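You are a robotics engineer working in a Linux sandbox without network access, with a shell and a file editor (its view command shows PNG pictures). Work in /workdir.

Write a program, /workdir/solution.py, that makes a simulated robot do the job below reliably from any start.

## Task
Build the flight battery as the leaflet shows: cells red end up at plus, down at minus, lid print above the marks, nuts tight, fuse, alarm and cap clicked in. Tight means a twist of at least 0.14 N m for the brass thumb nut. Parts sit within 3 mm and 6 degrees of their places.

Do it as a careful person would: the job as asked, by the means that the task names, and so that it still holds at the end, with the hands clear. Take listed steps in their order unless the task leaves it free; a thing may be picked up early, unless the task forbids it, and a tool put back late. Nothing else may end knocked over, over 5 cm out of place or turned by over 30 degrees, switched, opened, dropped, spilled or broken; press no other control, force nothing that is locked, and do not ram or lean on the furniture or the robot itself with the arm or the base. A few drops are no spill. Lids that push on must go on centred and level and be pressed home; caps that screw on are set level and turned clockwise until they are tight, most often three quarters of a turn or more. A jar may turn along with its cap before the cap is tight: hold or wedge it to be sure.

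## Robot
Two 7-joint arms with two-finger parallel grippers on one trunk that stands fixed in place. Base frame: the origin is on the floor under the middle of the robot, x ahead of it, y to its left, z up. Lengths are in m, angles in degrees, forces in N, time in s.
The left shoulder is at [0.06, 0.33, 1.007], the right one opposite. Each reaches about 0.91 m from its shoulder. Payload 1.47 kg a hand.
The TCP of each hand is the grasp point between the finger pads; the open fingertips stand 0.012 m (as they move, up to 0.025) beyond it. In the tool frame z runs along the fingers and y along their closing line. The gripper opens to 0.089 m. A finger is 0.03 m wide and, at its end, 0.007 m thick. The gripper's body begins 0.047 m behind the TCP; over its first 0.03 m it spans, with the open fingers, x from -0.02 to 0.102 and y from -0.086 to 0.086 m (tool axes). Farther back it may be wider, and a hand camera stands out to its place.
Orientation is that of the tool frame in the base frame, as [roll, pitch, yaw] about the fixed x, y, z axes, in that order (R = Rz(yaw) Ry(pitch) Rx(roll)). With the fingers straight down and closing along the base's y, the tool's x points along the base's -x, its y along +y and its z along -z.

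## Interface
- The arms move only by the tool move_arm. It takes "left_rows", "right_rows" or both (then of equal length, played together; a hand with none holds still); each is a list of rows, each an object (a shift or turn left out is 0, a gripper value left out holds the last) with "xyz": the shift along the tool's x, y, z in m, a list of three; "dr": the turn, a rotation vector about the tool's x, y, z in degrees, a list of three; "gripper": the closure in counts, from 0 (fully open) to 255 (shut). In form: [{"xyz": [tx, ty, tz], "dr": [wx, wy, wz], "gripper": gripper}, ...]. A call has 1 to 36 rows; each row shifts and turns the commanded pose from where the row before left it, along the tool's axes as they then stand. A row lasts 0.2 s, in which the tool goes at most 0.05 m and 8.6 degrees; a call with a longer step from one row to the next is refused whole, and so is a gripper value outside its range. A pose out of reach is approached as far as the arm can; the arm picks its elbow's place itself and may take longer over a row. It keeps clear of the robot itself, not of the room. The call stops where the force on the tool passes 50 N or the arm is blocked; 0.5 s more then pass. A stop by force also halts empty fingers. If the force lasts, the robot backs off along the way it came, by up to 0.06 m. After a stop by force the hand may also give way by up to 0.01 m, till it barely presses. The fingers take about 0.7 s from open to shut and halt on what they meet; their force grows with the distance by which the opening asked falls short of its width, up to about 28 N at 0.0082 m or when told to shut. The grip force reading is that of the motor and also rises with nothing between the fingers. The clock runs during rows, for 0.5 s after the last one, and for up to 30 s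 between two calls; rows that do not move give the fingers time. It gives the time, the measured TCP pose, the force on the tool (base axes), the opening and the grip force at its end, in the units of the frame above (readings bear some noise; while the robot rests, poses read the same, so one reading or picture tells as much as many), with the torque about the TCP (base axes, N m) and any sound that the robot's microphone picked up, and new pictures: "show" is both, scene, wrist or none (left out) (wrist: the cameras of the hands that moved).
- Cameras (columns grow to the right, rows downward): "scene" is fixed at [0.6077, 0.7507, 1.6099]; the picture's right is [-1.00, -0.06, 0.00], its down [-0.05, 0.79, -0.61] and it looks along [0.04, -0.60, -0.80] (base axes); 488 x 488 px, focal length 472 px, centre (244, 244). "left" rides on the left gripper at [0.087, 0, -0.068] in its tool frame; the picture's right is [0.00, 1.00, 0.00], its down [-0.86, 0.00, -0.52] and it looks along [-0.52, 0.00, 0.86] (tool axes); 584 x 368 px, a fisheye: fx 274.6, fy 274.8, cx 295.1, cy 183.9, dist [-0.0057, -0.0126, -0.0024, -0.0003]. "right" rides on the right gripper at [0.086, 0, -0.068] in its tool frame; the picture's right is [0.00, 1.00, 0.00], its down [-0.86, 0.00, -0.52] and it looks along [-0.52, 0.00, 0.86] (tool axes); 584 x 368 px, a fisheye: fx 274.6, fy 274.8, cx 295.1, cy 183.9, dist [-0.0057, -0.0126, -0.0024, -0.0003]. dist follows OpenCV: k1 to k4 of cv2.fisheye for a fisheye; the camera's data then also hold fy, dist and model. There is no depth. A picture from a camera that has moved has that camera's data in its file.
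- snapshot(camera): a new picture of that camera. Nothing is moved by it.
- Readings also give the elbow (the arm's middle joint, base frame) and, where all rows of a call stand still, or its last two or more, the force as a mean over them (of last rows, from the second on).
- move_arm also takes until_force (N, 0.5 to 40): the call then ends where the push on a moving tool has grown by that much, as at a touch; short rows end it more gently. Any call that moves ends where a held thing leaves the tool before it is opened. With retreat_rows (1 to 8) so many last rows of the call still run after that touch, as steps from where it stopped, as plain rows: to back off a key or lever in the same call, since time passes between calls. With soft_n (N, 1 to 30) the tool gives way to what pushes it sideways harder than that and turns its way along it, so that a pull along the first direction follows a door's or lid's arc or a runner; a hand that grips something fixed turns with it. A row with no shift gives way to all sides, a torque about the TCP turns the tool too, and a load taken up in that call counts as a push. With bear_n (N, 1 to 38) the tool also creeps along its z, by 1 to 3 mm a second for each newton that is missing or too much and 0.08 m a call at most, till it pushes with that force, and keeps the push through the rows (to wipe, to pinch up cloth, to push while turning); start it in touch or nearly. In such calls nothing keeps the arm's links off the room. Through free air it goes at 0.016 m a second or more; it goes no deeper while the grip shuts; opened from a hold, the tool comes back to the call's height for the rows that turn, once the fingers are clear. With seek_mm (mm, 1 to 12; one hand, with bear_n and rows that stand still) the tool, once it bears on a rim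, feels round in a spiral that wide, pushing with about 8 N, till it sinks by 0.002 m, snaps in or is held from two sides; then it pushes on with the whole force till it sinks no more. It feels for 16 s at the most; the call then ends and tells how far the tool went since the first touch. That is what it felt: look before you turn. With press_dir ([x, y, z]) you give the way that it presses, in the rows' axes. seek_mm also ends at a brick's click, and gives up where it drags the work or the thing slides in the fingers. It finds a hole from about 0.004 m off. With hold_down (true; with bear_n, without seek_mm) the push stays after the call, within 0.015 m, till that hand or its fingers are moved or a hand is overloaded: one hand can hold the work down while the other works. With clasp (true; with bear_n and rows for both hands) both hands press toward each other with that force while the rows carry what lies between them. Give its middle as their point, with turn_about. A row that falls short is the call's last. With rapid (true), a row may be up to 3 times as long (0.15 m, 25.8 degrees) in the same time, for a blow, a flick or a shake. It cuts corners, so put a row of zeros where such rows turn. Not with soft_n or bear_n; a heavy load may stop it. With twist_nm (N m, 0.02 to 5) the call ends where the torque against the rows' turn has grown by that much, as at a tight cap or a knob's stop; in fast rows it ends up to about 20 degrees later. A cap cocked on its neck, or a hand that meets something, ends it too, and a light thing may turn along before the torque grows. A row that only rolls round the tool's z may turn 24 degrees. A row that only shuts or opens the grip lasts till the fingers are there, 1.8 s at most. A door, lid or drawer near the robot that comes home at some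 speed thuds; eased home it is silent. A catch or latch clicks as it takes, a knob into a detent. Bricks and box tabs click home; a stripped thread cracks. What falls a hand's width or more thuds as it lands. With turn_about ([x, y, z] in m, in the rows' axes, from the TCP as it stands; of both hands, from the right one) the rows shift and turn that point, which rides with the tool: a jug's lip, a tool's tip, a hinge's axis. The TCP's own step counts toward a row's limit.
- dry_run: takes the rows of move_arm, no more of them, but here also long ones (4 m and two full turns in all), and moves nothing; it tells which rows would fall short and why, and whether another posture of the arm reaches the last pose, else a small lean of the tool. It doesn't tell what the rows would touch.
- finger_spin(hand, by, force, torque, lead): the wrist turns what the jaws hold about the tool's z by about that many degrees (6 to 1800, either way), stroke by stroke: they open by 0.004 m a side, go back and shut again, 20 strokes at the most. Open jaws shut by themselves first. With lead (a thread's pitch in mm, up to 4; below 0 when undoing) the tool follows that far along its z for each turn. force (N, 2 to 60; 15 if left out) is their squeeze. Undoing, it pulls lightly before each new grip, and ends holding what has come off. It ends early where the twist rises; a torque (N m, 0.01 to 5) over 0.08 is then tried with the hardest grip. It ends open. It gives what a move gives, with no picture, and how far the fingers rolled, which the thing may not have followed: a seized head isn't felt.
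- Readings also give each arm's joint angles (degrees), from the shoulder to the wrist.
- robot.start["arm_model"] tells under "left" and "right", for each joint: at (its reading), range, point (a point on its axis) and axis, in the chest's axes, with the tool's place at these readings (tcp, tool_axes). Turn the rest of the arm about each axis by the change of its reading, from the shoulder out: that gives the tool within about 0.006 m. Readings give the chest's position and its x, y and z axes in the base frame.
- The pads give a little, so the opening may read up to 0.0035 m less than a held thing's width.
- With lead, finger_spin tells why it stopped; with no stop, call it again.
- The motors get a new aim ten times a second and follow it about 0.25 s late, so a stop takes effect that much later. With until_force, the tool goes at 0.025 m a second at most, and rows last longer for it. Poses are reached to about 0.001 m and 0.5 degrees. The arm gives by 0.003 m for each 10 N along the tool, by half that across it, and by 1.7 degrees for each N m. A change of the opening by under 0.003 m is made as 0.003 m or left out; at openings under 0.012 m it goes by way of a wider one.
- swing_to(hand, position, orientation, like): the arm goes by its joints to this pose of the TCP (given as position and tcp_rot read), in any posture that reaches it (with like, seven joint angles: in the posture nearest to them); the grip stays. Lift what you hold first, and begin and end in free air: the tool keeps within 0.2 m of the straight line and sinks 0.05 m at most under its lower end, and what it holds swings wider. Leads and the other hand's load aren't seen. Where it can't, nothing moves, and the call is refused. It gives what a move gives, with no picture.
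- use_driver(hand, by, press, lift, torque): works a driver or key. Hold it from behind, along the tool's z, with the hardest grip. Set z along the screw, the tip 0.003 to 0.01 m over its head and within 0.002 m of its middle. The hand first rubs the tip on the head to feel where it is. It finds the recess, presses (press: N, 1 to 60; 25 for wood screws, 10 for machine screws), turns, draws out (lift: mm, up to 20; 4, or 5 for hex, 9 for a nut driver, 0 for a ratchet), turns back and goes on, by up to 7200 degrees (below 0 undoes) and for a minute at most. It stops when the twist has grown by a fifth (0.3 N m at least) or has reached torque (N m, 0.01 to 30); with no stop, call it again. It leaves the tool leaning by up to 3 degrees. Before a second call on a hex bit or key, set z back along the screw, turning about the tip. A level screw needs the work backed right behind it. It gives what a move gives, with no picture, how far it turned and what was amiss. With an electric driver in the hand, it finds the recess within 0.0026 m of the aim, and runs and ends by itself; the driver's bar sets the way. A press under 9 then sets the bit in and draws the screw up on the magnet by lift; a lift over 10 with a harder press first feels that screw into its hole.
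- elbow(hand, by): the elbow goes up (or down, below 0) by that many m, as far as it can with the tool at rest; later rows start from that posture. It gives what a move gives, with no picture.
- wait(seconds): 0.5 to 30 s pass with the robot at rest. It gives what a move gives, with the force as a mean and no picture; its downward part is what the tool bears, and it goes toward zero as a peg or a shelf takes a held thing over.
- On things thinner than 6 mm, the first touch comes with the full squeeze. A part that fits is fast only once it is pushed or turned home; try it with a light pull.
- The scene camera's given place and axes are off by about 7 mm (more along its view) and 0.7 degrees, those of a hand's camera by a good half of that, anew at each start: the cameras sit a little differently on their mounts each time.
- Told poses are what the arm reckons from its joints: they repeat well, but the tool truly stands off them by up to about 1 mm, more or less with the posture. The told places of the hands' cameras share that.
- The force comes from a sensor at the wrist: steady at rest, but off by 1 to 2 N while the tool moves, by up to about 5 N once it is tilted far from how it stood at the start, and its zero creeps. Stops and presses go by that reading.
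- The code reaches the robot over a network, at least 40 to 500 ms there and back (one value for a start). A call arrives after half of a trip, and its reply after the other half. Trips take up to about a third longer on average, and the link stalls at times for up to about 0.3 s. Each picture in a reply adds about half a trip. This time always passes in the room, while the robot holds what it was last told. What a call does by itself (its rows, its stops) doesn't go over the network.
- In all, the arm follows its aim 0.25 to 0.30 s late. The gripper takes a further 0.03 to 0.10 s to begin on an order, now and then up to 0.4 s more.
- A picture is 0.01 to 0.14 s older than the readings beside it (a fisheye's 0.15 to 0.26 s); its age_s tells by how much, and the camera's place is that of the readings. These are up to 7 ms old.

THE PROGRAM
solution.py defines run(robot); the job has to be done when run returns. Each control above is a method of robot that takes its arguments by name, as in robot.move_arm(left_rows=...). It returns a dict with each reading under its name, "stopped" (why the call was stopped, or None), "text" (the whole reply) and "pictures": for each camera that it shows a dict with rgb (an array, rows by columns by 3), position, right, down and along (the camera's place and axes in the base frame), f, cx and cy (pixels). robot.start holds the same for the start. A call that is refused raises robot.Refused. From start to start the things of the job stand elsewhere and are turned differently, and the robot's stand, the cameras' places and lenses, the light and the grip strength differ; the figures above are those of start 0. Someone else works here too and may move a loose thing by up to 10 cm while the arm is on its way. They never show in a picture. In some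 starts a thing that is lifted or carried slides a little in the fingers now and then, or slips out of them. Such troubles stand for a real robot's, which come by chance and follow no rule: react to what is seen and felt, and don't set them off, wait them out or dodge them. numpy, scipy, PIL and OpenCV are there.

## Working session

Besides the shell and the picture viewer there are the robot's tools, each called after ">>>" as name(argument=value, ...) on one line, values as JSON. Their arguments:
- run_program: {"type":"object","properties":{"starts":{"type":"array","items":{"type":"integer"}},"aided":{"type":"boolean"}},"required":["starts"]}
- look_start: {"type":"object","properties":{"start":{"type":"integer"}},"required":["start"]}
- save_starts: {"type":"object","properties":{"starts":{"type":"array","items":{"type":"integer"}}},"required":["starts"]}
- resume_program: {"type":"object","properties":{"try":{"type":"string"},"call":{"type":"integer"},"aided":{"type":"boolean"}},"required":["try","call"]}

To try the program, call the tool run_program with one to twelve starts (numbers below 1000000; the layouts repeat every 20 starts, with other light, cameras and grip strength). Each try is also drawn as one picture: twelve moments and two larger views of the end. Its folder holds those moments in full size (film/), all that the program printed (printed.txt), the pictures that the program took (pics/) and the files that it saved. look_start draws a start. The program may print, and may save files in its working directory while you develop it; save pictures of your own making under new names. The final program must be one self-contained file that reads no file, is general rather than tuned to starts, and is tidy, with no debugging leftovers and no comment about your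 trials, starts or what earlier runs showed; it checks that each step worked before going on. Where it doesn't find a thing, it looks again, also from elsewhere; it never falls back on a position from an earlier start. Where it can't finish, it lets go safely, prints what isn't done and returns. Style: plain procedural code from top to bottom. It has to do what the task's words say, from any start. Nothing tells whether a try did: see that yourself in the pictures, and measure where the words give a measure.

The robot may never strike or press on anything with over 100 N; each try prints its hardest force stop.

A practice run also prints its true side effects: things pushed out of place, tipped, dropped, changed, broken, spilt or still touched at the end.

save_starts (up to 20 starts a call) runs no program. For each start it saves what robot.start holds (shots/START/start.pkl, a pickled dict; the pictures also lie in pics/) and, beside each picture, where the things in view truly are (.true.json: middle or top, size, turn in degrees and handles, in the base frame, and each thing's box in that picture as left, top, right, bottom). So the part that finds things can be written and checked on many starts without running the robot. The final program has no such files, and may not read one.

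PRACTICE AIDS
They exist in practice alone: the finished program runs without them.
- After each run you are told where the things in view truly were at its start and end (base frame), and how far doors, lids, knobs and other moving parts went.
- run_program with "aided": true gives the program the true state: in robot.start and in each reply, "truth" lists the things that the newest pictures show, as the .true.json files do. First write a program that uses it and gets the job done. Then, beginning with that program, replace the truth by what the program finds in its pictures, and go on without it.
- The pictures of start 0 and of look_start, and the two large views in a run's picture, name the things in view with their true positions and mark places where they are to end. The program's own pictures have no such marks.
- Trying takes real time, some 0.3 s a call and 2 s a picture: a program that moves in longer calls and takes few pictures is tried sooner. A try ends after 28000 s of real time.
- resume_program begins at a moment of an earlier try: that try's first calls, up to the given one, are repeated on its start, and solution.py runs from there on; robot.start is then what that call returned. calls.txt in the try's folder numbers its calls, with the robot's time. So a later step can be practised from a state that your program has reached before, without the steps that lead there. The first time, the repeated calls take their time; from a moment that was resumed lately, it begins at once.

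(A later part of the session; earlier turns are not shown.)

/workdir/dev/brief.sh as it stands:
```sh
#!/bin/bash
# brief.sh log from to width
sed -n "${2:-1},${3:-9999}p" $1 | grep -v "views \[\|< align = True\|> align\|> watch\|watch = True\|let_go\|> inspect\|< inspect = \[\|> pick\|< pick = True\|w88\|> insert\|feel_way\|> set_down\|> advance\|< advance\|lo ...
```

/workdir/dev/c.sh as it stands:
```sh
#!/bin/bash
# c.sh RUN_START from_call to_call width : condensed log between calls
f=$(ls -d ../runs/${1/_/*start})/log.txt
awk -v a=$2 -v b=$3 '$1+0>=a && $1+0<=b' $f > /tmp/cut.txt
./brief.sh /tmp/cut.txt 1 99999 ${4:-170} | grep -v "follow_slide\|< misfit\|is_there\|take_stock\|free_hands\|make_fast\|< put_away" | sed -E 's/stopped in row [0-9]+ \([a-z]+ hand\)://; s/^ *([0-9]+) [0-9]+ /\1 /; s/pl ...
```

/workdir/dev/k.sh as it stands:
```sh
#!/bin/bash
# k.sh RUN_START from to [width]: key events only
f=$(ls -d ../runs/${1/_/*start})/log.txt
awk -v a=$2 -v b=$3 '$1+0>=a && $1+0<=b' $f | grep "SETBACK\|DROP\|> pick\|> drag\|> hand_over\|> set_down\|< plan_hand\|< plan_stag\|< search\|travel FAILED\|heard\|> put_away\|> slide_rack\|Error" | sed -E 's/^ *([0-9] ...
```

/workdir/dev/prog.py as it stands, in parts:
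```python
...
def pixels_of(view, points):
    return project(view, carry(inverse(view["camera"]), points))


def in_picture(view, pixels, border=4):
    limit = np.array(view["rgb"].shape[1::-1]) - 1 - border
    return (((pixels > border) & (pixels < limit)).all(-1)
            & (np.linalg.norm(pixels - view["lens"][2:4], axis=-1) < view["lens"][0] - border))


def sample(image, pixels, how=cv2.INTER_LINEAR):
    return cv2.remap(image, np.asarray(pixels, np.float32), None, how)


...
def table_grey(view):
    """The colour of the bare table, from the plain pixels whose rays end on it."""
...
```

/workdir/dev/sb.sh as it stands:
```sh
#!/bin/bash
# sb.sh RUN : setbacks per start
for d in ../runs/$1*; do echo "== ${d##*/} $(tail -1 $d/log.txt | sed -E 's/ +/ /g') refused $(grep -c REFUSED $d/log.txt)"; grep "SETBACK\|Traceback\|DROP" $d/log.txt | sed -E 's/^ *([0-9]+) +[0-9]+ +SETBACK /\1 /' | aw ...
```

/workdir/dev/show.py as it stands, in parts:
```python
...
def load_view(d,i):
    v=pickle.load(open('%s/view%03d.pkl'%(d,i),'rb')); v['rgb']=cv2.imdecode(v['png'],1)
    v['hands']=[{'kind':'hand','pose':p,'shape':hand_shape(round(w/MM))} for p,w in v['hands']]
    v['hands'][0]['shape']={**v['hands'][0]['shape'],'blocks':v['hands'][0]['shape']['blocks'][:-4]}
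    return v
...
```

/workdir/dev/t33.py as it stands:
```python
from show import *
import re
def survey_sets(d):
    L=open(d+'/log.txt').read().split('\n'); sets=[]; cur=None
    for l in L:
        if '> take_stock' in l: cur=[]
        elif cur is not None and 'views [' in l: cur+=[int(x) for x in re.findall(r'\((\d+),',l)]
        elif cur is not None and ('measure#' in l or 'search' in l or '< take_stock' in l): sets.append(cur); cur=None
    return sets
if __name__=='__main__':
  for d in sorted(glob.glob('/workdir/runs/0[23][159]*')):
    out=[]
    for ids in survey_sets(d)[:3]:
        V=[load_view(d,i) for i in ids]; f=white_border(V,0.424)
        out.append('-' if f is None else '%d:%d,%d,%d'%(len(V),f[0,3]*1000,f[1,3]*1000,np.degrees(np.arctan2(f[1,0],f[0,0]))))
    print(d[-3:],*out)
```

>>> run_program(starts=[400,401,402,403,404,405,406,407,408,412])

```text
start 400: the program ran to its end; ended at 3282 s after 1720 calls; force stops 0; side effects: none; picture: runs/032_start400/film.png
truly, at the start (base frame, m): pack base middle [0.683, 0.018, 0.8], turned -68.0 degrees; blue cell middle [0.625, 0.528, 0.775], turned 42.0 degrees; blue cell middle [0.558, 0.271, 0.783], turned -96.0 degrees; blue cell middle [0.623, 0.264, 0.783], turned -96.0 degrees; blue cell middle [0.629, 0.324, 0.783], turned -96.0 degrees; blue cell middle [0.552, 0.211, 0.783], turned -96.0 degrees; blue cell middle [0.617, 0.205, 0.783], turned -96.0 degrees; side panel middle [0.713, 0.255, 0.793], turned -96.0 degrees; side panel middle [0.783, 0.249, 0.793], turned -96.0 degrees; cell grid middle [0.74, -0.294, 0.76], turned -92.0 degrees; copper link middle [0.699, -0.125, 0.748], turned -2.0 degrees; copper link middle [0.52, 0.017, 0.748], turned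 70.0 degrees; copper link middle [0.495, -0.24, 0.748], turned 99.0 degrees; pack lid middle [0.854, -0.308, 0.756], turned 111.0 degrees; brass thumb nut middle [0.605, -0.338, 0.755], turned -132.0 degrees; brass thumb nut middle [0.546, -0.423, 0.75], turned -2.0 degrees
truly, at the end (base frame, m): pack base middle [0.618, 0.003, 0.8], turned -94.0 degrees; side panel middle [0.602, 0.004, 0.791], turned -94.0 degrees; side panel middle [0.635, 0.001, 0.791], turned -94.0 degrees; cell grid middle [0.618, 0.003, 0.823], turned -94.0 degrees; pack lid middle [0.618, 0.002, 0.846], turned -94.0 degrees; brass thumb nut middle [0.624, 0.091, 0.855], turned 103.0 degrees; brass thumb nut middle [0.612, -0.086, 0.855], turned 82.0 degrees; blade fuse middle [0.621, 0.043, 0.862], turned 86.0 degrees; voltage alarm middle [0.618, 0.002, 0.864], turned 86.0 degrees; dust cap middle [0.616, -0.036, 0.861], turned 86.0 degrees; fittings board middle [0.689, -0.292, 0.748], turned -92.0 degrees; cell rack middle [0.667, 0.261, 0.755], turned -96.0 degrees

start 401: the program ran to its end; ended at 2627 s after 1524 calls; force stops 0; side effects: none; picture: runs/032_start401/film.png
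truly, at the start (base frame, m): pack base middle [0.649, 0.008, 0.8], turned 58.0 degrees; blue cell middle [0.658, 0.496, 0.775], turned -27.0 degrees; blue cell middle [0.59, 0.256, 0.783], turned -85.0 degrees; blue cell middle [0.682, 0.261, 0.783], turned -160.0 degrees; blue cell middle [0.65, 0.321, 0.783], turned -85.0 degrees; blue cell middle [0.567, 0.177, 0.783], turned 26.0 degrees; blue cell middle [0.66, 0.201, 0.783], turned -85.0 degrees; side panel middle [0.746, 0.269, 0.793], turned -85.0 degrees; side panel middle [0.815, 0.275, 0.793], turned -85.0 degrees; cell grid middle [0.778, 0.007, 0.752], turned 91.0 degrees; copper link middle [0.623, -0.451, 0.748], turned 79.0 degrees; copper link middle [0.645, -0.142, 0.756], turned 113.0 degrees; copper link middle [0.705, -0.352, 0.756], turned 118.0 degrees; pack lid middle [0.847, -0.276, 0.758], turned -99.0 degrees; brass thumb nut middle [0.525, -0.075, 0.747], turned 103.0 degrees; brass thumb nut middle [0.609, -0.28, 0.755], turned 171.0 degrees
truly, at the end (base frame, m): pack base middle [0.61, 0.013, 0.8], turned 89.0 degrees; blue cell middle [0.61, -0.05, 0.781], turned 55.0 degrees; side panel middle [0.594, 0.013, 0.791], turned -91.0 degrees; side panel middle [0.626, 0.013, 0.791], turned -91.0 degrees; cell grid middle [0.611, 0.013, 0.823], turned 89.0 degrees; pack lid middle [0.611, 0.013, 0.846], turned 89.0 degrees; brass thumb nut middle [0.611, 0.102, 0.855], turned 89.0 degrees; brass thumb nut middle [0.609, -0.076, 0.855], turned 35.0 degrees; blade fuse middle [0.61, -0.028, 0.862], turned 89.0 degrees; voltage alarm middle [0.611, 0.013, 0.864], turned 89.0 degrees; dust cap middle [0.611, 0.052, 0.861], turned 90.0 degrees; cell rack middle [0.7, 0.265, 0.755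], turned -85.0 degrees

start 402: the program ran to its end; ended at 2564 s after 1313 calls; force stops 0; side effects: none; picture: runs/032_start402/film.png
truly, at the start (base frame, m): pack base middle [0.633, 0.082, 0.8], turned -27.0 degrees; blue cell middle [0.634, 0.525, 0.775], turned -120.0 degrees; blue cell middle [0.572, 0.285, 0.783], turned -84.0 degrees; blue cell middle [0.637, 0.292, 0.783], turned -84.0 degrees; blue cell middle [0.63, 0.352, 0.783], turned -84.0 degrees; blue cell middle [0.548, 0.229, 0.783], turned -8.0 degrees; blue cell middle [0.643, 0.233, 0.783], turned -84.0 degrees; side panel middle [0.727, 0.302, 0.793], turned -84.0 degrees; side panel middle [0.796, 0.309, 0.793], turned -84.0 degrees; cell grid middle [0.723, -0.384, 0.76], turned 103.0 degrees; copper link middle [0.592, -0.406, 0.748], turned -77.0 degrees; copper link middle [0.564, -0.277, 0.756], turned -39.0 degrees; copper link middle [0.849, -0.281, 0.748], turned 53.0 degrees; pack lid middle [0.795, -0.25, 0.758], turned -90.0 degrees; brass thumb nut middle [0.524, -0.132, 0.747], turned -63.0 degrees; brass thumb nut middle [0.498, -0.256, 0.747], turned -77.0 degrees
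truly, at the end (base frame, m): pack base middle [0.608, -0.001, 0.8], turned -90.0 degrees; blue cell middle [0.608, -0.063, 0.781], turned -99.0 degrees; side panel middle [0.592, -0.002, 0.791], turned -90.0 degrees; side panel middle [0.624, -0.001, 0.791], turned -90.0 degrees; cell grid middle [0.608, -0.001, 0.823], turned 90.0 degrees; pack lid middle [0.608, -0.001, 0.846], turned -90.0 degrees; brass thumb nut middle [0.608, 0.088, 0.855], turned -166.0 degrees; brass thumb nut middle [0.608, -0.09, 0.855], turned -19.0 degrees; blade fuse middle [0.608, 0.04, 0.863], turned 90.0 degrees; voltage alarm middle [0.608, -0.001, 0.864], turned 89.0 degrees; dust cap middle [0.608, -0.04, 0.861], turned 90.0 degrees; cell rack middle [0.681, 0.297, 0.755], turned -84.0 degrees; fittings board middle [0.68, -0.25, 0.748], turned -90.0 degrees

start 403: the program ran to its end; ended at 3369 s after 1872 calls; force stops 0; side effects: none; picture: runs/032_start403/film.png
truly, at the start (base frame, m): pack base middle [0.706, -0.051, 0.8], turned 3.0 degrees; blue cell middle [0.685, 0.402, 0.775], turned 64.0 degrees; blue cell middle [0.57, 0.24, 0.783], turned -90.0 degrees; blue cell middle [0.635, 0.24, 0.783], turned -90.0 degrees; blue cell middle [0.635, 0.3, 0.783], turned -90.0 degrees; blue cell middle [0.628, 0.062, 0.775], turned 98.0 degrees; blue cell middle [0.635, 0.18, 0.783], turned -90.0 degrees; side panel middle [0.726, 0.24, 0.793], turned -90.0 degrees; side panel middle [0.796, 0.24, 0.793], turned -90.0 degrees; cell grid middle [0.791, -0.36, 0.76], turned -85.0 degrees; copper link middle [0.68, -0.506, 0.753], turned 41.0 degrees; copper link middle [0.552, -0.046, 0.748], turned 148.0 degrees; copper link middle [0.658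, -0.137, 0.748], turned 1.0 degrees; pack lid middle [0.856, -0.354, 0.758], turned -85.0 degrees; brass thumb nut middle [0.53, -0.258, 0.747], turned 135.0 degrees; brass thumb nut middle [0.643, -0.436, 0.755], turned 90.0 degrees
truly, at the end (base frame, m): pack base middle [0.624, 0.014, 0.8], turned 90.0 degrees; blue cell middle [0.624, -0.048, 0.781], turned 82.0 degrees; side panel middle [0.608, 0.013, 0.791], turned -90.0 degrees; cell grid middle [0.625, 0.014, 0.823], turned -90.0 degrees; pack lid middle [0.625, 0.014, 0.846], turned 90.0 degrees; brass thumb nut middle [0.624, 0.103, 0.855], turned 165.0 degrees; brass thumb nut middle [0.625, -0.075, 0.855], turned 9.0 degrees; blade fuse middle [0.625, -0.027, 0.862], turned 90.0 degrees; voltage alarm middle [0.625, 0.014, 0.864], turned 90.0 degrees; dust cap middle [0.671, -0.033, 0.746], turned 72.0 degrees; cell rack middle [0.615, 0.24, 0.755], turned -90.0 degrees; fittings board middle [0.742, -0.364, 0.748], turned -85.0 degrees
Not done: no hand gets at the cap. Still to fit: 1 cap.

start 404: the program ran to its end; ended at 2357 s after 1402 calls; force stops 0; side effects: none; picture: runs/032_start404/film.png
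truly, at the start (base frame, m): pack base middle [0.691, 0.022, 0.8], turned -176.0 degrees; blue cell middle [0.552, 0.377, 0.783], turned 132.0 degrees; blue cell middle [0.577, 0.279, 0.783], turned -93.0 degrees; blue cell middle [0.642, 0.275, 0.783], turned -93.0 degrees; blue cell middle [0.645, 0.335, 0.783], turned -93.0 degrees; blue cell middle [0.573, 0.219, 0.783], turned -93.0 degrees; blue cell middle [0.638, 0.216, 0.783], turned -93.0 degrees; side panel middle [0.733, 0.27, 0.793], turned -93.0 degrees; side panel middle [0.802, 0.266, 0.793], turned -93.0 degrees; cell grid middle [0.712, -0.282, 0.76], turned -101.0 degrees; copper link middle [0.844, 0.099, 0.748], turned -12.0 degrees; copper link middle [0.739, -0.429, 0.748], turned 161.0 degrees; copper link middle [0.539, -0.137, 0.754], turned 18.0 degrees; pack lid middle [0.831, -0.242, 0.758], turned -122.0 degrees; brass thumb nut middle [0.511, -0.236, 0.747], turned -98.0 degrees; brass thumb nut middle [0.546, -0.306, 0.755], turned -73.0 degrees
truly, at the end (base frame, m): pack base middle [0.61, 0.014, 0.8], turned -89.0 degrees; blue cell middle [0.611, -0.049, 0.781], turned -62.0 degrees; side panel middle [0.594, 0.013, 0.791], turned -89.0 degrees; side panel middle [0.626, 0.014, 0.791], turned -89.0 degrees; cell grid middle [0.61, 0.013, 0.823], turned -89.0 degrees; pack lid middle [0.61, 0.013, 0.846], turned -89.0 degrees; brass thumb nut middle [0.609, 0.103, 0.855], turned -179.0 degrees; brass thumb nut middle [0.611, -0.075, 0.855], turned -41.0 degrees; blade fuse middle [0.61, 0.054, 0.862], turned 91.0 degrees; voltage alarm middle [0.61, 0.013, 0.864], turned 91.0 degrees; dust cap middle [0.611, -0.026, 0.861], turned 90.0 degrees; cell rack middle [0.687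, 0.273, 0.755], turned -93.0 degrees; fittings board middle [0.692, -0.252, 0.748], turned -91.0 degrees

start 405: the program ran to its end; ended at 2234 s after 1264 calls; force stops 0; side effects: none; picture: runs/032_start405/film.png
truly, at the start (base frame, m): pack base middle [0.673, 0.017, 0.8], turned -33.0 degrees; blue cell middle [0.614, 0.387, 0.783], turned 55.0 degrees; blue cell middle [0.629, 0.284, 0.783], turned -79.0 degrees; blue cell middle [0.693, 0.296, 0.783], turned -79.0 degrees; blue cell middle [0.682, 0.355, 0.783], turned -79.0 degrees; blue cell middle [0.575, 0.129, 0.775], turned 134.0 degrees; blue cell middle [0.704, 0.237, 0.783], turned -79.0 degrees; side panel middle [0.782, 0.313, 0.793], turned -79.0 degrees; side panel middle [0.851, 0.327, 0.793], turned -79.0 degrees; cell grid middle [0.77, -0.272, 0.76], turned -98.0 degrees; copper link middle [0.513, -0.081, 0.748], turned 110.0 degrees; copper link middle [0.524, -0.311, 0.748], turned -90.0 degrees; copper link middle [0.628, -0.303, 0.756], turned -137.0 degrees; pack lid middle [0.902, -0.258, 0.756], turned 171.0 degrees; brass thumb nut middle [0.528, -0.235, 0.747], turned -144.0 degrees; brass thumb nut middle [0.596, -0.354, 0.755], turned -27.0 degrees
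truly, at the end (base frame, m): pack base middle [0.609, 0.002, 0.8], turned -110.0 degrees; blue cell middle [0.596, -0.033, 0.781], turned -54.0 degrees; side panel middle [0.594, 0.008, 0.791], turned -110.0 degrees; side panel middle [0.624, -0.005, 0.791], turned -110.0 degrees; cell grid middle [0.609, 0.002, 0.823], turned -110.0 degrees; pack lid middle [0.609, 0.002, 0.846], turned -110.0 degrees; brass thumb nut middle [0.579, -0.082, 0.855], turned -133.0 degrees; brass thumb nut middle [0.639, 0.085, 0.855], turned -168.0 degrees; blade fuse middle [0.623, 0.04, 0.862], turned 70.0 degrees; voltage alarm middle [0.609, 0.002, 0.864], turned 70.0 degrees; dust cap middle [0.596, -0.035, 0.861], turned 70.0 degrees

start 406: the program ran to its end; ended at 2298 s after 1298 calls; force stops 0; side effects: none; picture: runs/032_start406/film.png
truly, at the start (base frame, m): pack base middle [0.645, 0.05, 0.8], turned 69.0 degrees; blue cell middle [0.507, 0.314, 0.775], turned -177.0 degrees; blue cell middle [0.598, 0.324, 0.783], turned -98.0 degrees; blue cell middle [0.662, 0.314, 0.783], turned -98.0 degrees; blue cell middle [0.671, 0.373, 0.783], turned -98.0 degrees; blue cell middle [0.589, 0.264, 0.783], turned -98.0 degrees; blue cell middle [0.654, 0.255, 0.783], turned -98.0 degrees; side panel middle [0.752, 0.301, 0.793], turned -98.0 degrees; side panel middle [0.821, 0.291, 0.793], turned -98.0 degrees; cell grid middle [0.775, -0.14, 0.752], turned -11.0 degrees; copper link middle [0.562, -0.116, 0.748], turned -120.0 degrees; copper link middle [0.665, -0.441, 0.756], turned 37.0 degrees; copper link middle [0.496, -0.348, 0.748], turned -115.0 degrees; pack lid middle [0.897, -0.334, 0.755], turned 170.0 degrees; brass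 thumb nut middle [0.549, -0.308, 0.755], turned -99.0 degrees; brass thumb nut middle [0.57, -0.379, 0.755], turned -177.0 degrees
truly, at the end (base frame, m): pack base middle [0.624, 0.013, 0.8], turned 90.0 degrees; blue cell middle [0.624, -0.049, 0.781], turned -147.0 degrees; side panel middle [0.608, 0.013, 0.791], turned -90.0 degrees; side panel middle [0.64, 0.013, 0.791], turned -90.0 degrees; cell grid middle [0.625, 0.013, 0.823], turned 90.0 degrees; pack lid middle [0.625, 0.013, 0.846], turned 90.0 degrees; brass thumb nut middle [0.624, -0.076, 0.855], turned -175.0 degrees; brass thumb nut middle [0.624, 0.102, 0.855], turned 175.0 degrees; blade fuse middle [0.625, -0.028, 0.862], turned 90.0 degrees; voltage alarm middle [0.625, 0.013, 0.864], turned 91.0 degrees; dust cap middle [0.624, 0.052, 0.861], turned 91.0 degrees; fittings board middle [0.688, -0.332, 0.748], turned -87.0 degrees; cell rack middle [0.706, 0.307, 0.755], turned -98.0 degrees

start 407: the program ran to its end; ended at 2593 s after 1406 calls; force stops 0; side effects: none; picture: runs/032_start407/film.png
truly, at the start (base frame, m): pack base middle [0.623, 0.088, 0.8], turned 177.0 degrees; blue cell middle [0.567, 0.409, 0.75], turned -94.0 degrees; blue cell middle [0.634, 0.339, 0.783], turned -96.0 degrees; blue cell middle [0.699, 0.332, 0.783], turned -96.0 degrees; blue cell middle [0.705, 0.392, 0.783], turned -96.0 degrees; blue cell middle [0.581, 0.172, 0.775], turned 56.0 degrees; blue cell middle [0.692, 0.272, 0.783], turned -96.0 degrees; side panel middle [0.789, 0.323, 0.793], turned -96.0 degrees; side panel middle [0.859, 0.316, 0.793], turned -96.0 degrees; cell grid middle [0.753, -0.211, 0.76], turned -78.0 degrees; copper link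 middle [0.547, -0.098, 0.745], turned 32.0 degrees; copper link middle [0.595, -0.031, 0.748], turned -4.0 degrees; copper link middle [0.573, -0.367, 0.753], turned -119.0 degrees; pack lid middle [0.817, -0.198, 0.758], turned -78.0 degrees; brass thumb nut middle [0.51, -0.253, 0.747], turned 177.0 degrees; brass thumb nut middle [0.567, -0.313, 0.75], turned -70.0 degrees
truly, at the end (base frame, m): pack base middle [0.6, 0.011, 0.8], turned 132.0 degrees; blue cell middle [0.641, -0.036, 0.781], turned 39.0 degrees; side panel middle [0.588, 0.0, 0.791], turned -49.0 degrees; side panel middle [0.612, 0.021, 0.791], turned -48.0 degrees; cell grid middle [0.6, 0.011, 0.823], turned -49.0 degrees; pack lid middle [0.6, 0.011, 0.846], turned 131.0 degrees; brass thumb nut middle [0.541, 0.078, 0.855], turned -125.0 degrees; brass thumb nut middle [0.659, -0.055, 0.855], turned 105.0 degrees; blade fuse middle [0.627, -0.02, 0.862], turned 131.0 degrees; voltage alarm middle [0.6, 0.011, 0.864], turned -49.0 degrees; dust cap middle [0.574, 0.04, 0.861], turned 131.0 degrees

start 408: the program ran to its end; ended at 2398 s after 1274 calls; force stops 0; side effects: none; picture: runs/032_start408/film.png
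truly, at the start (base frame, m): pack base middle [0.652, 0.136, 0.8], turned -92.0 degrees; blue cell middle [0.635, 0.457, 0.783], turned 42.0 degrees; blue cell middle [0.621, 0.371, 0.783], turned -85.0 degrees; blue cell middle [0.685, 0.377, 0.783], turned -85.0 degrees; blue cell middle [0.68, 0.436, 0.783], turned -85.0 degrees; blue cell middle [0.609, 0.282, 0.783], turned -180.0 degrees; blue cell middle [0.691, 0.317, 0.783], turned -85.0 degrees; side panel middle [0.776, 0.385, 0.793], turned -85.0 degrees; side panel middle [0.846, 0.392, 0.793], turned -85.0 degrees; cell grid middle [0.746, -0.227, 0.76], turned -91.0 degrees; copper link middle [0.727, 0.157, 0.748], turned 126.0 degrees; copper link middle [0.592, -0.4, 0.748], turned -10.0 degrees; copper link middle [0.722, -0.075, 0.756], turned -111.0 degrees; pack lid middle [0.902, -0.223, 0.755], turned -164.0 degrees; brass thumb nut middle [0.605, -0.074, 0.755], turned 85.0 degrees; brass thumb nut middle [0.56, -0.265, 0.755], turned -137.0 degrees
truly, at the end (base frame, m): pack base middle [0.566, 0.013, 0.8], turned -109.0 degrees; blue cell middle [0.545, -0.046, 0.781], turned -59.0 degrees; side panel middle [0.551, 0.018, 0.791], turned -109.0 degrees; side panel middle [0.581, 0.008, 0.791], turned -109.0 degrees; cell grid middle [0.566, 0.013, 0.823], turned -109.0 degrees; pack lid middle [0.565, 0.013, 0.846], turned -109.0 degrees; brass thumb nut middle [0.536, -0.071, 0.855], turned 143.0 degrees; brass thumb nut middle [0.595, 0.097, 0.855], turned 171.0 degrees; blade fuse middle [0.579, 0.051, 0.862], turned 71.0 degrees; voltage alarm middle [0.565, 0.013, 0.864], turned -109.0 degrees; dust cap middle [0.552, -0.024, 0.861], turned 70.0 degrees; cell rack middle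 [0.731, 0.381, 0.755], turned -84.0 degrees

start 412: the program ran to its end; ended at 2832 s after 1541 calls; force stops 0; side effects: none; picture: runs/032_start412/film.png
truly, at the start (base frame, m): pack base middle [0.715, 0.141, 0.8], turned -4.0 degrees; blue cell middle [0.605, 0.482, 0.783], turned -74.0 degrees; blue cell middle [0.583, 0.388, 0.783], turned -106.0 degrees; blue cell middle [0.646, 0.371, 0.783], turned -106.0 degrees; blue cell middle [0.662, 0.429, 0.783], turned -106.0 degrees; blue cell middle [0.567, 0.331, 0.783], turned -106.0 degrees; blue cell middle [0.63, 0.313, 0.783], turned -106.0 degrees; side panel middle [0.733, 0.346, 0.793], turned -106.0 degrees; side panel middle [0.801, 0.328, 0.793], turned -106.0 degrees; cell grid middle [0.746, -0.127, 0.76], turned -86.0 degrees; copper link middle [0.877, -0.107, 0.748], turned -80.0 degrees; copper link middle [0.542, -0.259, 0.753], turned 27.0 degrees; copper link middle [0.553, -0.027, 0.756], turned -82.0 degrees; pack lid middle [0.811, -0.123, 0.758], turned -86.0 degrees; brass thumb nut middle [0.507, -0.034, 0.747], turned 122.0 degrees; brass thumb nut middle [0.606, -0.169, 0.755], turned -83.0 degrees
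truly, at the end (base frame, m): pack base middle [0.595, 0.088, 0.8], turned -51.0 degrees; side panel middle [0.583, 0.078, 0.791], turned -51.0 degrees; side panel middle [0.608, 0.098, 0.791], turned -51.0 degrees; cell grid middle [0.595, 0.088, 0.823], turned -52.0 degrees; pack lid middle [0.595, 0.088, 0.846], turned -52.0 degrees; brass thumb nut middle [0.651, 0.019, 0.855], turned 134.0 degrees; brass thumb nut middle [0.54, 0.158, 0.855], turned -162.0 degrees; blade fuse middle [0.57, 0.12, 0.862], turned -52.0 degrees; voltage alarm middle [0.595, 0.088, 0.864], turned 129.0 degrees; dust cap middle [0.619, 0.057, 0.861], turned -52.0 degrees; cell rack middle [0.688, 0.359, 0.755], turned -105.0 degrees
```

```bash
cd /workdir/dev; ./sb.sh 032; ./k.sh 032_403 1200 9999 | head -30
```

```text
== 032_start400 1720 3282 END real 2248 cpu 252 mem 245 refused 0
414 pick the grid slipped out of the fingers; 1515 lower_in the alarm does not go in
== 032_start401 1524 2627 END real 1847 cpu 264 mem 236 refused 0
809 offer there is no clear way to the pack; 871 grasp the lid is not where it was
== 032_start402 1313 2564 END real 1808 cpu 210 mem 203 refused 0

== 032_start403 1872 3369 END real 2261 cpu 389 mem 252 refused 0
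306 offer the cell slipped out of the fingers; 777 pick the panel slipped out of the fingers; 977 offer the lid slipped out of the fingers; 1461 set_down the cap slipped out of the fingers; 1509 drag no hand gets at the cap x9
== 032_start404 1402 2357 END real 1763 cpu 236 mem 214 refused 0

== 032_start405 1264 2234 END real 1689 cpu 215 mem 223 refused 0

== 032_start406 1298 2298 END real 1683 cpu 212 mem 204 refused 0

== 032_start407 1405 2593 END real 1854 cpu 237 mem 217 refused 1

== 032_start408 1274 2398 END real 1692 cpu 208 mem 236 refused 0
1055 inspect the alarm is not where it was x2
== 032_start412 1541 2832 END real 2022 cpu 316 mem 244 refused 0
273 offer the cell slipped out of the fingers; 563 grasp the grid is not where it was x2
1318 > pick(fuse[ 687 -408 752. ] up[ 0. -1. 0.] yaw171 plan(right c6 X place lean 35))
1364 . move_arm right [600 -27 877] heard: snap
1382 > pick(alarm[ 631 -174. 746] up[ 0. -1. -0.] yaw-174 plan(right c5 X place lean 36))
1426 . move_arm right [602 13 878] heard: snap
1447 < search cap[ 655 -341 752] up[-0.04 -0.99 0.11] yaw-116 
1447 < stage = plan(right c13 X place lean 6) 7s
1447 > pick(cap[ 655 -341 753] up[-0.04 -0.99 0.11] yaw-116 plan(right c13 X place lean 6))
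1458 > set_down(right P[554 59 745. ] z[-0.98 0.17 0. ] x[0.17 0.98 0. ] 0.0346)
1461 . swing_to right [ 640 -133 905] heard: thud | 
1461 SETBACK set_down the cap slipped out of the fingers
1491 < search cap[670 -32 746] up[-0.03 0.99 0 ] yaw-110 
1504 < search cap[671 -33 746] up[0.38 0.92 0.05] yaw-106 
1504 < stage = None 3s
1504 > drag(cap[671 -33 748] up[0.38 0.92 0.05] yaw-106.9)
1509 SETBACK drag no hand gets at the cap
1537 < search cap[671 -31 748] up[-0.35 0.94 0.02] yaw-110 
1550 < search cap[670 -33 748] up[-0.68 0.73 -0.04] yaw72 
1550 < stage = None 3s
1550 > drag(cap[670 -33 750] up[-0.68 0.73 -0.04] yaw72.5)
1554 SETBACK drag no hand gets at the cap
1582 < search cap[671 -31 748. ] up[ 0.01 -0.85 0.53] yaw74 
1598 < stage = None 3s
1598 > drag(cap[670 -33. 746] up[0.13 0.99 0.05] yaw-108.6)
1602 SETBACK drag no hand gets at the cap
1643 < stage = None 3s
1643 > drag(cap[670 -33 746] up[0.15 0.99 0.03] yaw-108.0)
1647 SETBACK drag no hand gets at the cap
1688 < stage = None 3s
1688 > drag(cap[670 -33 746] up[0.17 0.98 0.05] yaw-107.5)
1692 SETBACK drag no hand gets at the cap
```

```bash
cd /workdir/dev; ./c.sh 032_401 760 875 150 | grep -v "^[0-9]* *\. " | tail -42 | cut -c1-190; echo; ./c.sh 032_412 520 640 150 | grep "SETB\|grid" | cut -c1-170 | head -24
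```

```text
763 < pt(lid[846.8 -275.6 758.] up[-0. -0. 1.] yaw-98.7 arr [0.0] [0.04,-0.0001,0.055]) = None 
763 < pt(lid[846.8 -275.6 758.] up[-0. -0. 1.] yaw-98.7 arr arr) = plan(right c8.1 X place lean 23 open 29/29) 
763 < pt(lid[730. -30. 750.] up[0. 0. 1.] yaw-50.0 arr [0.0] [0.04,-0.0001,0.055]) = plan(right c4.1 Y place lean 23 open 58/58) 
763 < plan_staging(lid[846.8 -275.6 758.] up[-0. -0. 1.] yaw-98.7 [0.0,0.0,1.0] arr [0.04,-0.0001,0.055]) = plan(right c8.1 X place lean 23 open
763 > grasp(lid[846.8 -275.6 758.] up[-0. -0. 1.] yaw-98.7 plan(right c8.1 X place lean 23 open 29/29))
767 m100 grasp lid 339/396 d[-0.82 0.08 -1.02] r[0.1 0.4 0.1]
767 m101 grasp lid 1451/1671 d[-0.63 0.05 -0.69] r[-0. -0.1 0.1]
772 < grasp = None 
778 m102 lid 305/346 d[0.14 0.08 -1.33] r[-0.4 0.4 -0.3]
796 < pt(lid[729.8 -29.8 750.] up[-0. 0. 1.] yaw-50.2 arr [0.0] [0.04,-0.0001,0.055]) = plan(right c4.2 Y place lean 23 open 58/58) 
796 > grasp(lid[729.8 -29.8 750.] up[-0. 0. 1.] yaw-50.2 plan(right c4.2 Y place lean 23 open 58/58))
802 m103 grasp lid 304/318 d[-0.2 1.44 -0.73] r[0.2 -0. 0.1]
802 m104 grasp lid 1353/1453 d[-0.08 1.25 -0.46] r[0.2 -0.1 0.1]
807 < grasp = None 
809 travel FAILED right P[651.1 17.4 913.7] z[0. 0.41 -0.91] x[0. 0.91 0.41]
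809 travel FAILED right P[651.1 17.4 913.7] z[0. 0.41 -0.91] x[0. 0.91 0.41]
809 travel FAILED right P[651.1 17.4 943.7] z[0. 0.41 -0.91] x[0. 0.91 0.41]
809 travel FAILED right P[651.1 17.4 908.7] z[0. 0.41 -0.91] x[0. 0.91 0.41]
809 SETBACK offer there is no clear way to the pack
809 > put_away(right)
812 m105 lid 181/219 d[-0.12 0.55 -1.12] r[-0.1 -0.1 0.1]
819 m106 lid 186/220 d[0.25 -0.48 0.12] r[-0.1 0.1 -0.1]
854 > find_pack()
854 < find_pack = None 
865 < pt(lid[729.1 -268.6 758.] up[-0. -0. 1.] yaw90.2 arr [0.0] [0.04,0.0001,0.055]) = plan(right c0.3 Y place lean 5 open 58/58) 
865 > grasp(lid[729.1 -268.6 758.] up[-0. -0. 1.] yaw90.2 plan(right c0.3 Y place lean 5 open 58/58))
871 m117 grasp lid 7/312 d[-0.14 0.03 0.04] r[-0. -0. -0.2]
871 SETBACK grasp the lid is not where it was

523 < pt(grid[746.2 -127.7 760.5] up[-0. -0. 1.] yaw93.5 arr [0.0,0.0] [0.0306,0.0257,0.08]) = None 2s
523 < pt(grid[746.2 -127.7 760.5] up[-0. -0. 1.] yaw93.5 arr arr) = plan(right c4.4 Y place lean 5 open 44/44) 
523 < pt(grid[610. -450. 752.5] up[0. 0. 1.] yaw50.0 arr [0.0,0.0] [0.0306,0.0257,0.08]) = None 
523 < pt(grid[746.2 -127.7 760.5] up[-0. -0. 1.] yaw93.5 arr arr) = plan(right c4.4 Y place lean 5 open 44/44) 
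523 < pt(grid[670. -390. 752.5] up[0. 0. 1.] yaw50.0 arr [0.0,0.0] [0.0306,0.0257,0.08]) = None 
523 < pt(grid[746.2 -127.7 760.5] up[-0. -0. 1.] yaw93.5 arr arr) = plan(right c4.7 Y place lean 5 open 44/44) 
523 < pt(grid[670. -450. 752.5] up[0. 0. 1.] yaw50.0 arr [0.0,0.0] [0.0306,0.0257,0.08]) = None 
523 < pt(grid[746.2 -127.7 760.5] up[-0. -0. 1.] yaw93.5 arr arr) = plan(right c4.7 Y place lean 5 open 44/44) 
523 < pt(grid[730. -390. 752.5] up[0. 0. 1.] yaw50.0 arr [0.0,0.0] [0.0306,0.0257,0.08]) = None 
523 < pt(grid[746.2 -127.7 760.5] up[-0. -0. 1.] yaw93.5 arr arr) = plan(right c4.9 Y place lean 5 open 44/44) 
523 < pt(grid[700. -150. 760.5] up[0. 0. 1.] yaw70.0 arr [0.0,0.0] [0.0306,0.0257,0.08]) = None 
523 < pt(grid[746.2 -127.7 760.5] up[-0. -0. 1.] yaw93.5 arr arr) = plan(right c4.9 X place lean 23 open 38/38) 2s
523 < pt(grid[700. 120. 752.5] up[0. 0. 1.] yaw-50.0 arr [0.0,0.0] [0.0306,0.0257,0.08]) = plan(left c0.1 Y place lean 0 open 44/44) 
523 < plan_staging(grid[746.2 -127.7 760.5] up[-0. -0. 1.] yaw93.5 [0.0,0.0,1.0] arr [0.0306,0.0257,0.08]) = plan(right c4.9 X place lean 23 open
523 > grasp(grid[746.2 -127.7 760.5] up[-0. -0. 1.] yaw93.5 plan(right c4.9 X place lean 23 open 38/38))
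528 m76 grasp grid 470/590 d[-0.27 -0.04 -0.45] r[-0.1 -0.3 0.]
528 m77 grasp grid 1838/2361 d[-0.23 -0.07 -0.52] r[0.1 0. 0.]
539 m78 grid 327/493 d[-0.3 -0.19 -0.22] r[-0.6 0.6 -0.2]
539 m79 grid 158/514 d[0.85 0.78 1.04] r[-1.6 1.9 -0.3]
559 < search(grid [0.7003,0.1192,0.7526] 0.1400) = grid[698.2 119.4 755.2] up[-0.01 -0.04 1.] yaw-49.1 3s
559 < pt(grid[698.2 119.4 755.2] up[-0.01 -0.04 1.] yaw-49.1 arr [0.0,0.0] [0.0306,0.0257,0.08]) = plan(left c0.1 Y place lean 0 open 
559 > grasp(grid[698.2 119.4 755.2] up[-0.01 -0.04 1.] yaw-49.1 plan(left c0.1 Y place lean 0 open 44/44))
563 m80 grasp grid 230/556 d[0.71 1.67 -1.47] r[1.6 -1. -0.5]
563 SETBACK grasp the grid is not where it was
```

```bash
cd /workdir/dev; ./c.sh 032_408 1040 1140 150 | grep "SETB\|alarm\|views" | cut -c1-170 | head -20; grep "alarm" ../runs/032_start408/log.txt | head -3 | cut -c1-200;  echo; ./c.sh 032_400 1290 1400 170 | cut -c1-150 | head -50
```

```text
1055 < search(alarm [0.4614,-0.32,0.7598] 0.1400) = None 
1055 SETBACK inspect the alarm is not where it was
1085 < search(alarm [0.7,0.0] 1) = alarm[460.9 -318.8 757.7] up[0.27 0.76 -0.59] yaw46.9 
1095 < search(alarm [0.4609,-0.3188,0.7577] 0.1400) = None 
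1095 SETBACK inspect the alarm is not where it was
1125 < search(alarm [0.7,0.0] 1) = alarm[647.9 -86.1 763.8] up[-0. -0. 1.] yaw77.4 
1136 < pt(alarm[649.3 -86.1 765.4] up[0.01 -0.03 1.] yaw-103.0 arr [0.0,0.0] [0.0,0.0,0.036]) = plan(right c0.3 Y place lean 0 open 29
1136 > grasp(alarm[649.3 -86.1 765.4] up[0.01 -0.03 1.] yaw-103.0 plan(right c0.3 Y place lean 0 open 29/29))
1140 m167 grasp alarm 155/212 d[-0.42 -1.46 2.47] r[-1.1 -0.8 0.7]
1140 m168 grasp alarm 636/980 d[-0.18 0.07 0.52] r[0.2 -0.2 0.]
  53   72  < search(alarm [0.7, 0.0] 1) = alarm[ 461.4 -320.   759.8] up[ 0.57  0.51 -0.65] yaw30.1 m0.58 f0.52 
1040 2028 > advance(seat(alarm [ 0.  0. 20.]))
1040 2028  > inspect(alarm[ 461.4 -320.   759.8] up[ 0.57  0.51 -0.65] yaw30.1 m0.58 f0.52)

1307 < pt(alarm[681.6 -233.6 754.8] up[-0. -1. -0.] yaw-50.3 arr [0.0,0.0] [0.0,0.0,0.036]) = plan(right c7.8 X place lean 83 open 39/28) 6s
1307 > grasp(alarm[681.6 -233.6 754.8] up[-0. -1. -0.] yaw-50.3 plan(right c7.8 X place lean 83 open 39/28))
1311 m201 grasp alarm 168/205 d[0.57 0.37 -1.56] r[-1. 0.7 -0.4]
1311 m202 grasp alarm 696/974 d[0.3 0.09 -0.76] r[-1. -0.3 -0.4]
1312 . right [687.5 -228.6 826.] F [-0.7,-0.9,1.4] w39.1 
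1314 . right [687.2 -228.5 781.] F [-0.2,-0.7,1.5] w39.1 
1315 . right [687.7 -228.7 775.9] F [-0.2,-0.8,1.6] w39.1 
1316 . right [687.7 -228.7 774.7] F [-0.3,-1.1,1.6] w23.9 
1316 < grasp = None 
1330 m204 alarm 195/347 d[0.01 -0.3 -0.39] r[-0. -1.6 0.]; lid 302/349 d[0.64 0.74 -0.75] r[-0. -0. -0.4]
1330 m205 alarm 137/329 d[0.57 -0.17 5.5] r[-0. -1.3 -0.1]; lid 294/344 d[0.11 0.78 -1.02] r[-0. -0. -0.3]
1334 m206 alarm 172/343 d[0.72 -0.32 0.35] r[0.1 -1.7 0.]; lid 290/348 d[0.22 -0.08 -0.88] r[-0. -0. -0.]
1334 m207 alarm 114/303 d[0.29 -0.1 5.16] r[0.1 -0.4 -0.]; lid 293/345 d[-0.24 0.01 -1.09] r[-0. -0. 0.1]
1338 m208 alarm 161/307 d[0.03 -0.07 0.29] r[-0. -1.3 -0.]; lid 283/316 d[-0.22 0.19 -0.6] r[0. -0. -0.]
1338 m209 alarm 135/286 d[0.58 -0.08 4.24] r[-0. -0.4 -0.]; lid 286/316 d[-0.5 0.35 -0.77] r[0. -0. 0.]
1340 . right [596.6 4.9 883.5] F [-0.6,-0.8,1.1] w23.9  TOUCH 
1340 < height 0.0115 
1340 > press(right 0.8719 0.0043 26)
1347 . right [597. 4.9 878.5] F [-1.5,-1.2,5.1] w23.9 
1348 . right [596.5 4.9 878.4] F [0.1,-0.3,6.3] w23.9 
1349 . right [596.6 4.9 878.3] F [-1.9,-1.6,9.5] w23.9 
1350 . right [596.5 4.9 878.3] F [-1.1,-0.8,10.7] w23.9 
1351 < press = 0.0064 
1354 . right [596.5 4.6 878.5] F [-0.6,-0.6,2.1] w23.9  TOUCH 
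1354 < height 0.0066 
1354 > press(right 0.8719 0.0043 26)
1357 . right [596.5 4.5 878.4] F [-1.5,-1.0,5.3] w23.9 
1358 . right [596.3 4.5 878.3] F [-0.4,-0.4,7.5] w23.9 
1359 . right [596.5 4.5 878.3] F [-2.5,-0.3,9.4] w23.9 
1360 . right [596.4 4.5 878.3] F [-1.0,-0.7,10.2] w23.9 
1361 . right [596.4 4.5 878.2] F [-1.2,-0.7,11.6] w23.9 
1362 < press = 0.0063 
1367 m210 alarm 194/327 d[0.02 -0.3 -0.03] r[-0.2 -3.1 0.]; lid 297/332 d[0.05 0.21 -0.58] r[-0. -0. 0.]
1367 m211 alarm 147/301 d[1.39 -0.37 1.45] r[-0.3 -5.1 -0.]; lid 297/331 d[-0.04 0.21 -0.62] r[-0. -0. 0.]
1369 . right [596.8 4.6 879.3] F [-0.5,-0.8,2.0] w23.9  TOUCH 
1369 < height 0.0064 
1369 > press(right 0.8730 0.0043 26)
1372 . right [596.8 4.7 879.4] F [-1.5,-1.2,6.4] w23.9 
1373 . right [596.8 4.7 879.3] F [-2.1,-1.6,7.9] w23.9 
1374 . right [596.7 4.6 879.3] F [-0.3,0.5,8.8] w23.9 
1375 . right [596.8 4.7 879.3] F [-2.3,-1.9,10.7] w23.9 
1376 < press = 0.0063 
1379 . right [597.2 3.9 879.4] F [-0.7,-0.6,2.1] w23.9  TOUCH 
1379 < height 0.0065 
1379 > press(right 0.8730 0.0043 26)
1382 . right [597.2 3.9 879.3] F [-1.3,-1.6,5.5] w23.9 
1383 . right [597.3 3.9 879.2] F [-2.1,-2.1,8.2] w23.9 
1384 . right [597.3 4. 879.2] F [-2.6,-2.3,9.5] w23.9 
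1385 . right [597.2 4. 879.1] F [-1.1,-1.8,10.8] w23.9 
1386 . right [597.2 4. 879.1] F [-1.3,-1.7,11.9] w23.9 
```

```bash
cd /workdir/dev; python3 show.py 032_400 5 55 m208 m210; cp a.png b.png; python3 show.py 032_412 2 130 m80 m79
```

```text
(no output)
```

View /workdir/dev/b.png

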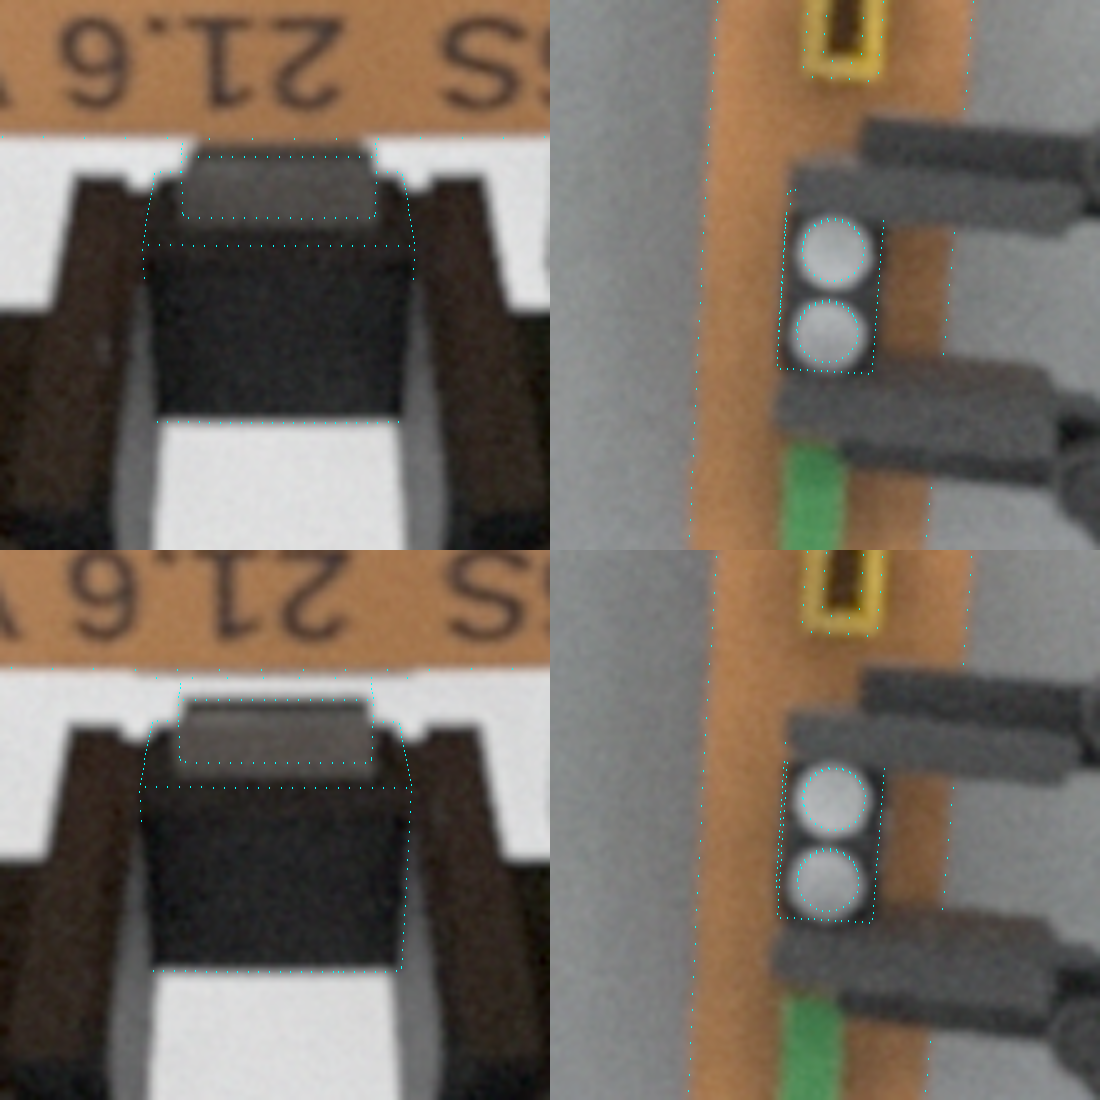

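View /workdir/dev/a.png

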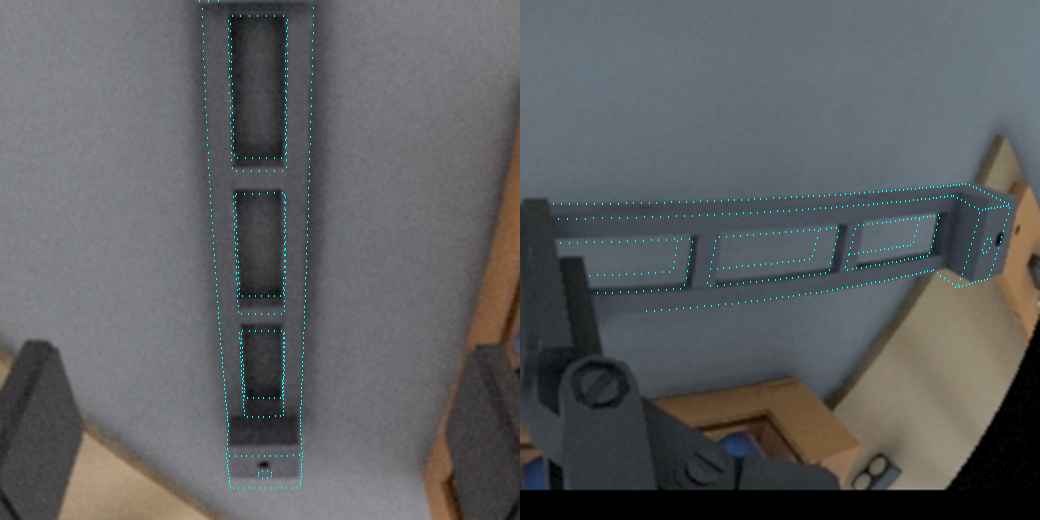

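```bash
cd /workdir/dev; cat att.py; python3 att.py 031 032 025 | cut -c1-400; ./c.sh 032_400 1400 1660 170 | grep "SETB\|pt(.*plan\|< press\|heard" | sed -E 's/\(alarm[^=]*=/ =/' | awk '{printf "%s | ", $0}' | cut -c1-900
```

```text
import sys,glob,re,collections
out=collections.defaultdict(list)
for pat in sys.argv[1:]:
  for d in sorted(glob.glob('/workdir/runs/%s*'%pat)):
    kind=None
    for l in open(d+'/log.txt'):
        m=re.search(r'> lower_in\(.*seat\((\w+)',l)
        if m: kind=m[1]; n=0
        elif kind and '< height_over' in l: n+=1
        elif kind and ('< lower_in' in l or 'SETBACK' in l): out[kind].append(str(n)+('!' if 'SETBACK' in l else '')); kind=None
for k,v in out.items(): print(k,' '.join(v))
cell 1 1 1 1 1 1 1 1 1 1 1 1 1 1 1 1 1 1 1 1 1 1 1 1 1 1 1 1 1 1 1 1 1 1 1 1 1 1 1 1 1 1 1 1 1 1 1 1 1 1 1 1 1 1 1 1 1 1 1 1 1 1 1 1 1 1 1 1 1 1 1 1 1 1 1 1 1 1 1 1 1 1 1 1 1 1 1 1 1 1 1 1 1 1 1 1 1 1 1 1 1 1 1 1 1 1 1 1 1 1 1 1 1 1 1 1 1 1 1 1 1 1 1 1 1 1 1 1 1 1 1 1 1 1 1 1 1 1 1 1 1 1 4 1 1 1 1 1 1 1 0! 1 1
grid 1 1 1 1 1 1 1 0! 1 1 1 1 1 1 1 1 1 1 1 1 1 1 1 1 1
link 1 1 1 2 1 1 1 1 1 5 1 1 1 1 3 1 1 1 1 1 1 1 3 1 1 1 1 1 4 1 2 1 2 1 1 1 1 1 1 1 1 1 1 1 1 1 1 1 1 1 1 1 1 2 1 1 1 1 1 1 1 1 1 1 1 1 1 1
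panel 0! 1 1 1 1 1 3 1 11 1 1 1 1 1 1 1 1 1 1 1 1 1 1 1 1 3 1 1 1 1 1 1 1 1 1 1 1 1
lid 1 2 1 1 1 1 2 1 1 1 3 1 1 1 1 1 1
nut 1 3 1 2 1 1 1 1 1 1 1 1 1 1 1 1 1 1 1 1 1 1 1 1 1 6 1 1 1 1 1 2 1 1
fuse 1 1 1 1 1 1 1 1 1 1 1 1 1 1 1 1 1
alarm 1 1 14! 1 1 1 1 1 1 1 1 1 1 1 1 1 1 1
cap 1 1 1 1 1 1 1 1 1 1 1 1 1 1 1
1402 < press = 0.0068  | 1413 < press = 0.0068  | 1428 < press = 0.0068  | 1438 < press = 0.0069  | 1453 < press = 0.0067  | 1464 < press = 0.0067  | 1479 < press = 0.0068  | 1490 < press = 0.0070  | 1504 < press = 0.0069  | 1514 < press = 0.0067  | 1575 < pt = plan(left c6.2 X place lean 30 open 39/28) 3s | 1619 . left [598.2 4.5 879.2] F [-2.0,2.7,16.0] w23.9 heard: snap | 1620 < press = -0.0003  | 1635 < pt(cap[672.6 -279.5 753.] up[0. 1. -0.] yaw-117.1 arr [0.0,0.0] [0.0,0.0,0.037]) = plan(left c8.3 X place lean 36 open 34/28) 7s | 
```

```bash
cd /workdir/dev; cat > t37.py <<'E'
from t33 import *
for d in sorted(glob.glob('/workdir/runs/03[12]*')):
    V=[load_view(d,i) for i in survey_sets(d)[0]]; out=[]
    for y0 in (0.45,0.05,-0.45):
        xs=np.arange(0.42,0.54,MM); ys=np.arange(y0-0.05,y0+0.05,4*MM); st=0
        for v in V:
            px=pixels_of(v,np.concatenate(np.meshgrid(xs,ys,TABLE,indexing='ij'),2))
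            l=sample((v['rgb']/table_grey(v)).min(2).astype(np.float32),px); ok=in_picture(v,px)
            st=st+np.minimum(np.abs(l[2:]-l[:-2]),.15)*(ok[2:]&ok[:-2])
        out.append(int(xs[1+np.median(st,1).argmax()]*1000))
    print(d[-3:],out,end='; ')
E
python3 t37.py
```

```text
300 [482, 482, 482]; 302 [484, 482, 480]; 303 [483, 482, 483]; 304 [482, 481, 483]; 307 [483, 482, 481]; 309 [481, 481, 482]; 310 [484, 482, 482]; 311 [482, 481, 481]; 314 [480, 481, 482]; 315 [482, 482, 483]; 400 [482, 481, 482]; 401 [482, 481, 481]; 402 [481, 482, 483]; 403 [481, 481, 482]; 404 [484, 483, 482]; 405 [482, 482, 482]; 406 [482, 481, 482]; 407 [482, 482, 482]; 408 [481, 481, 482]; 412 [482, 482, 482]; 
```

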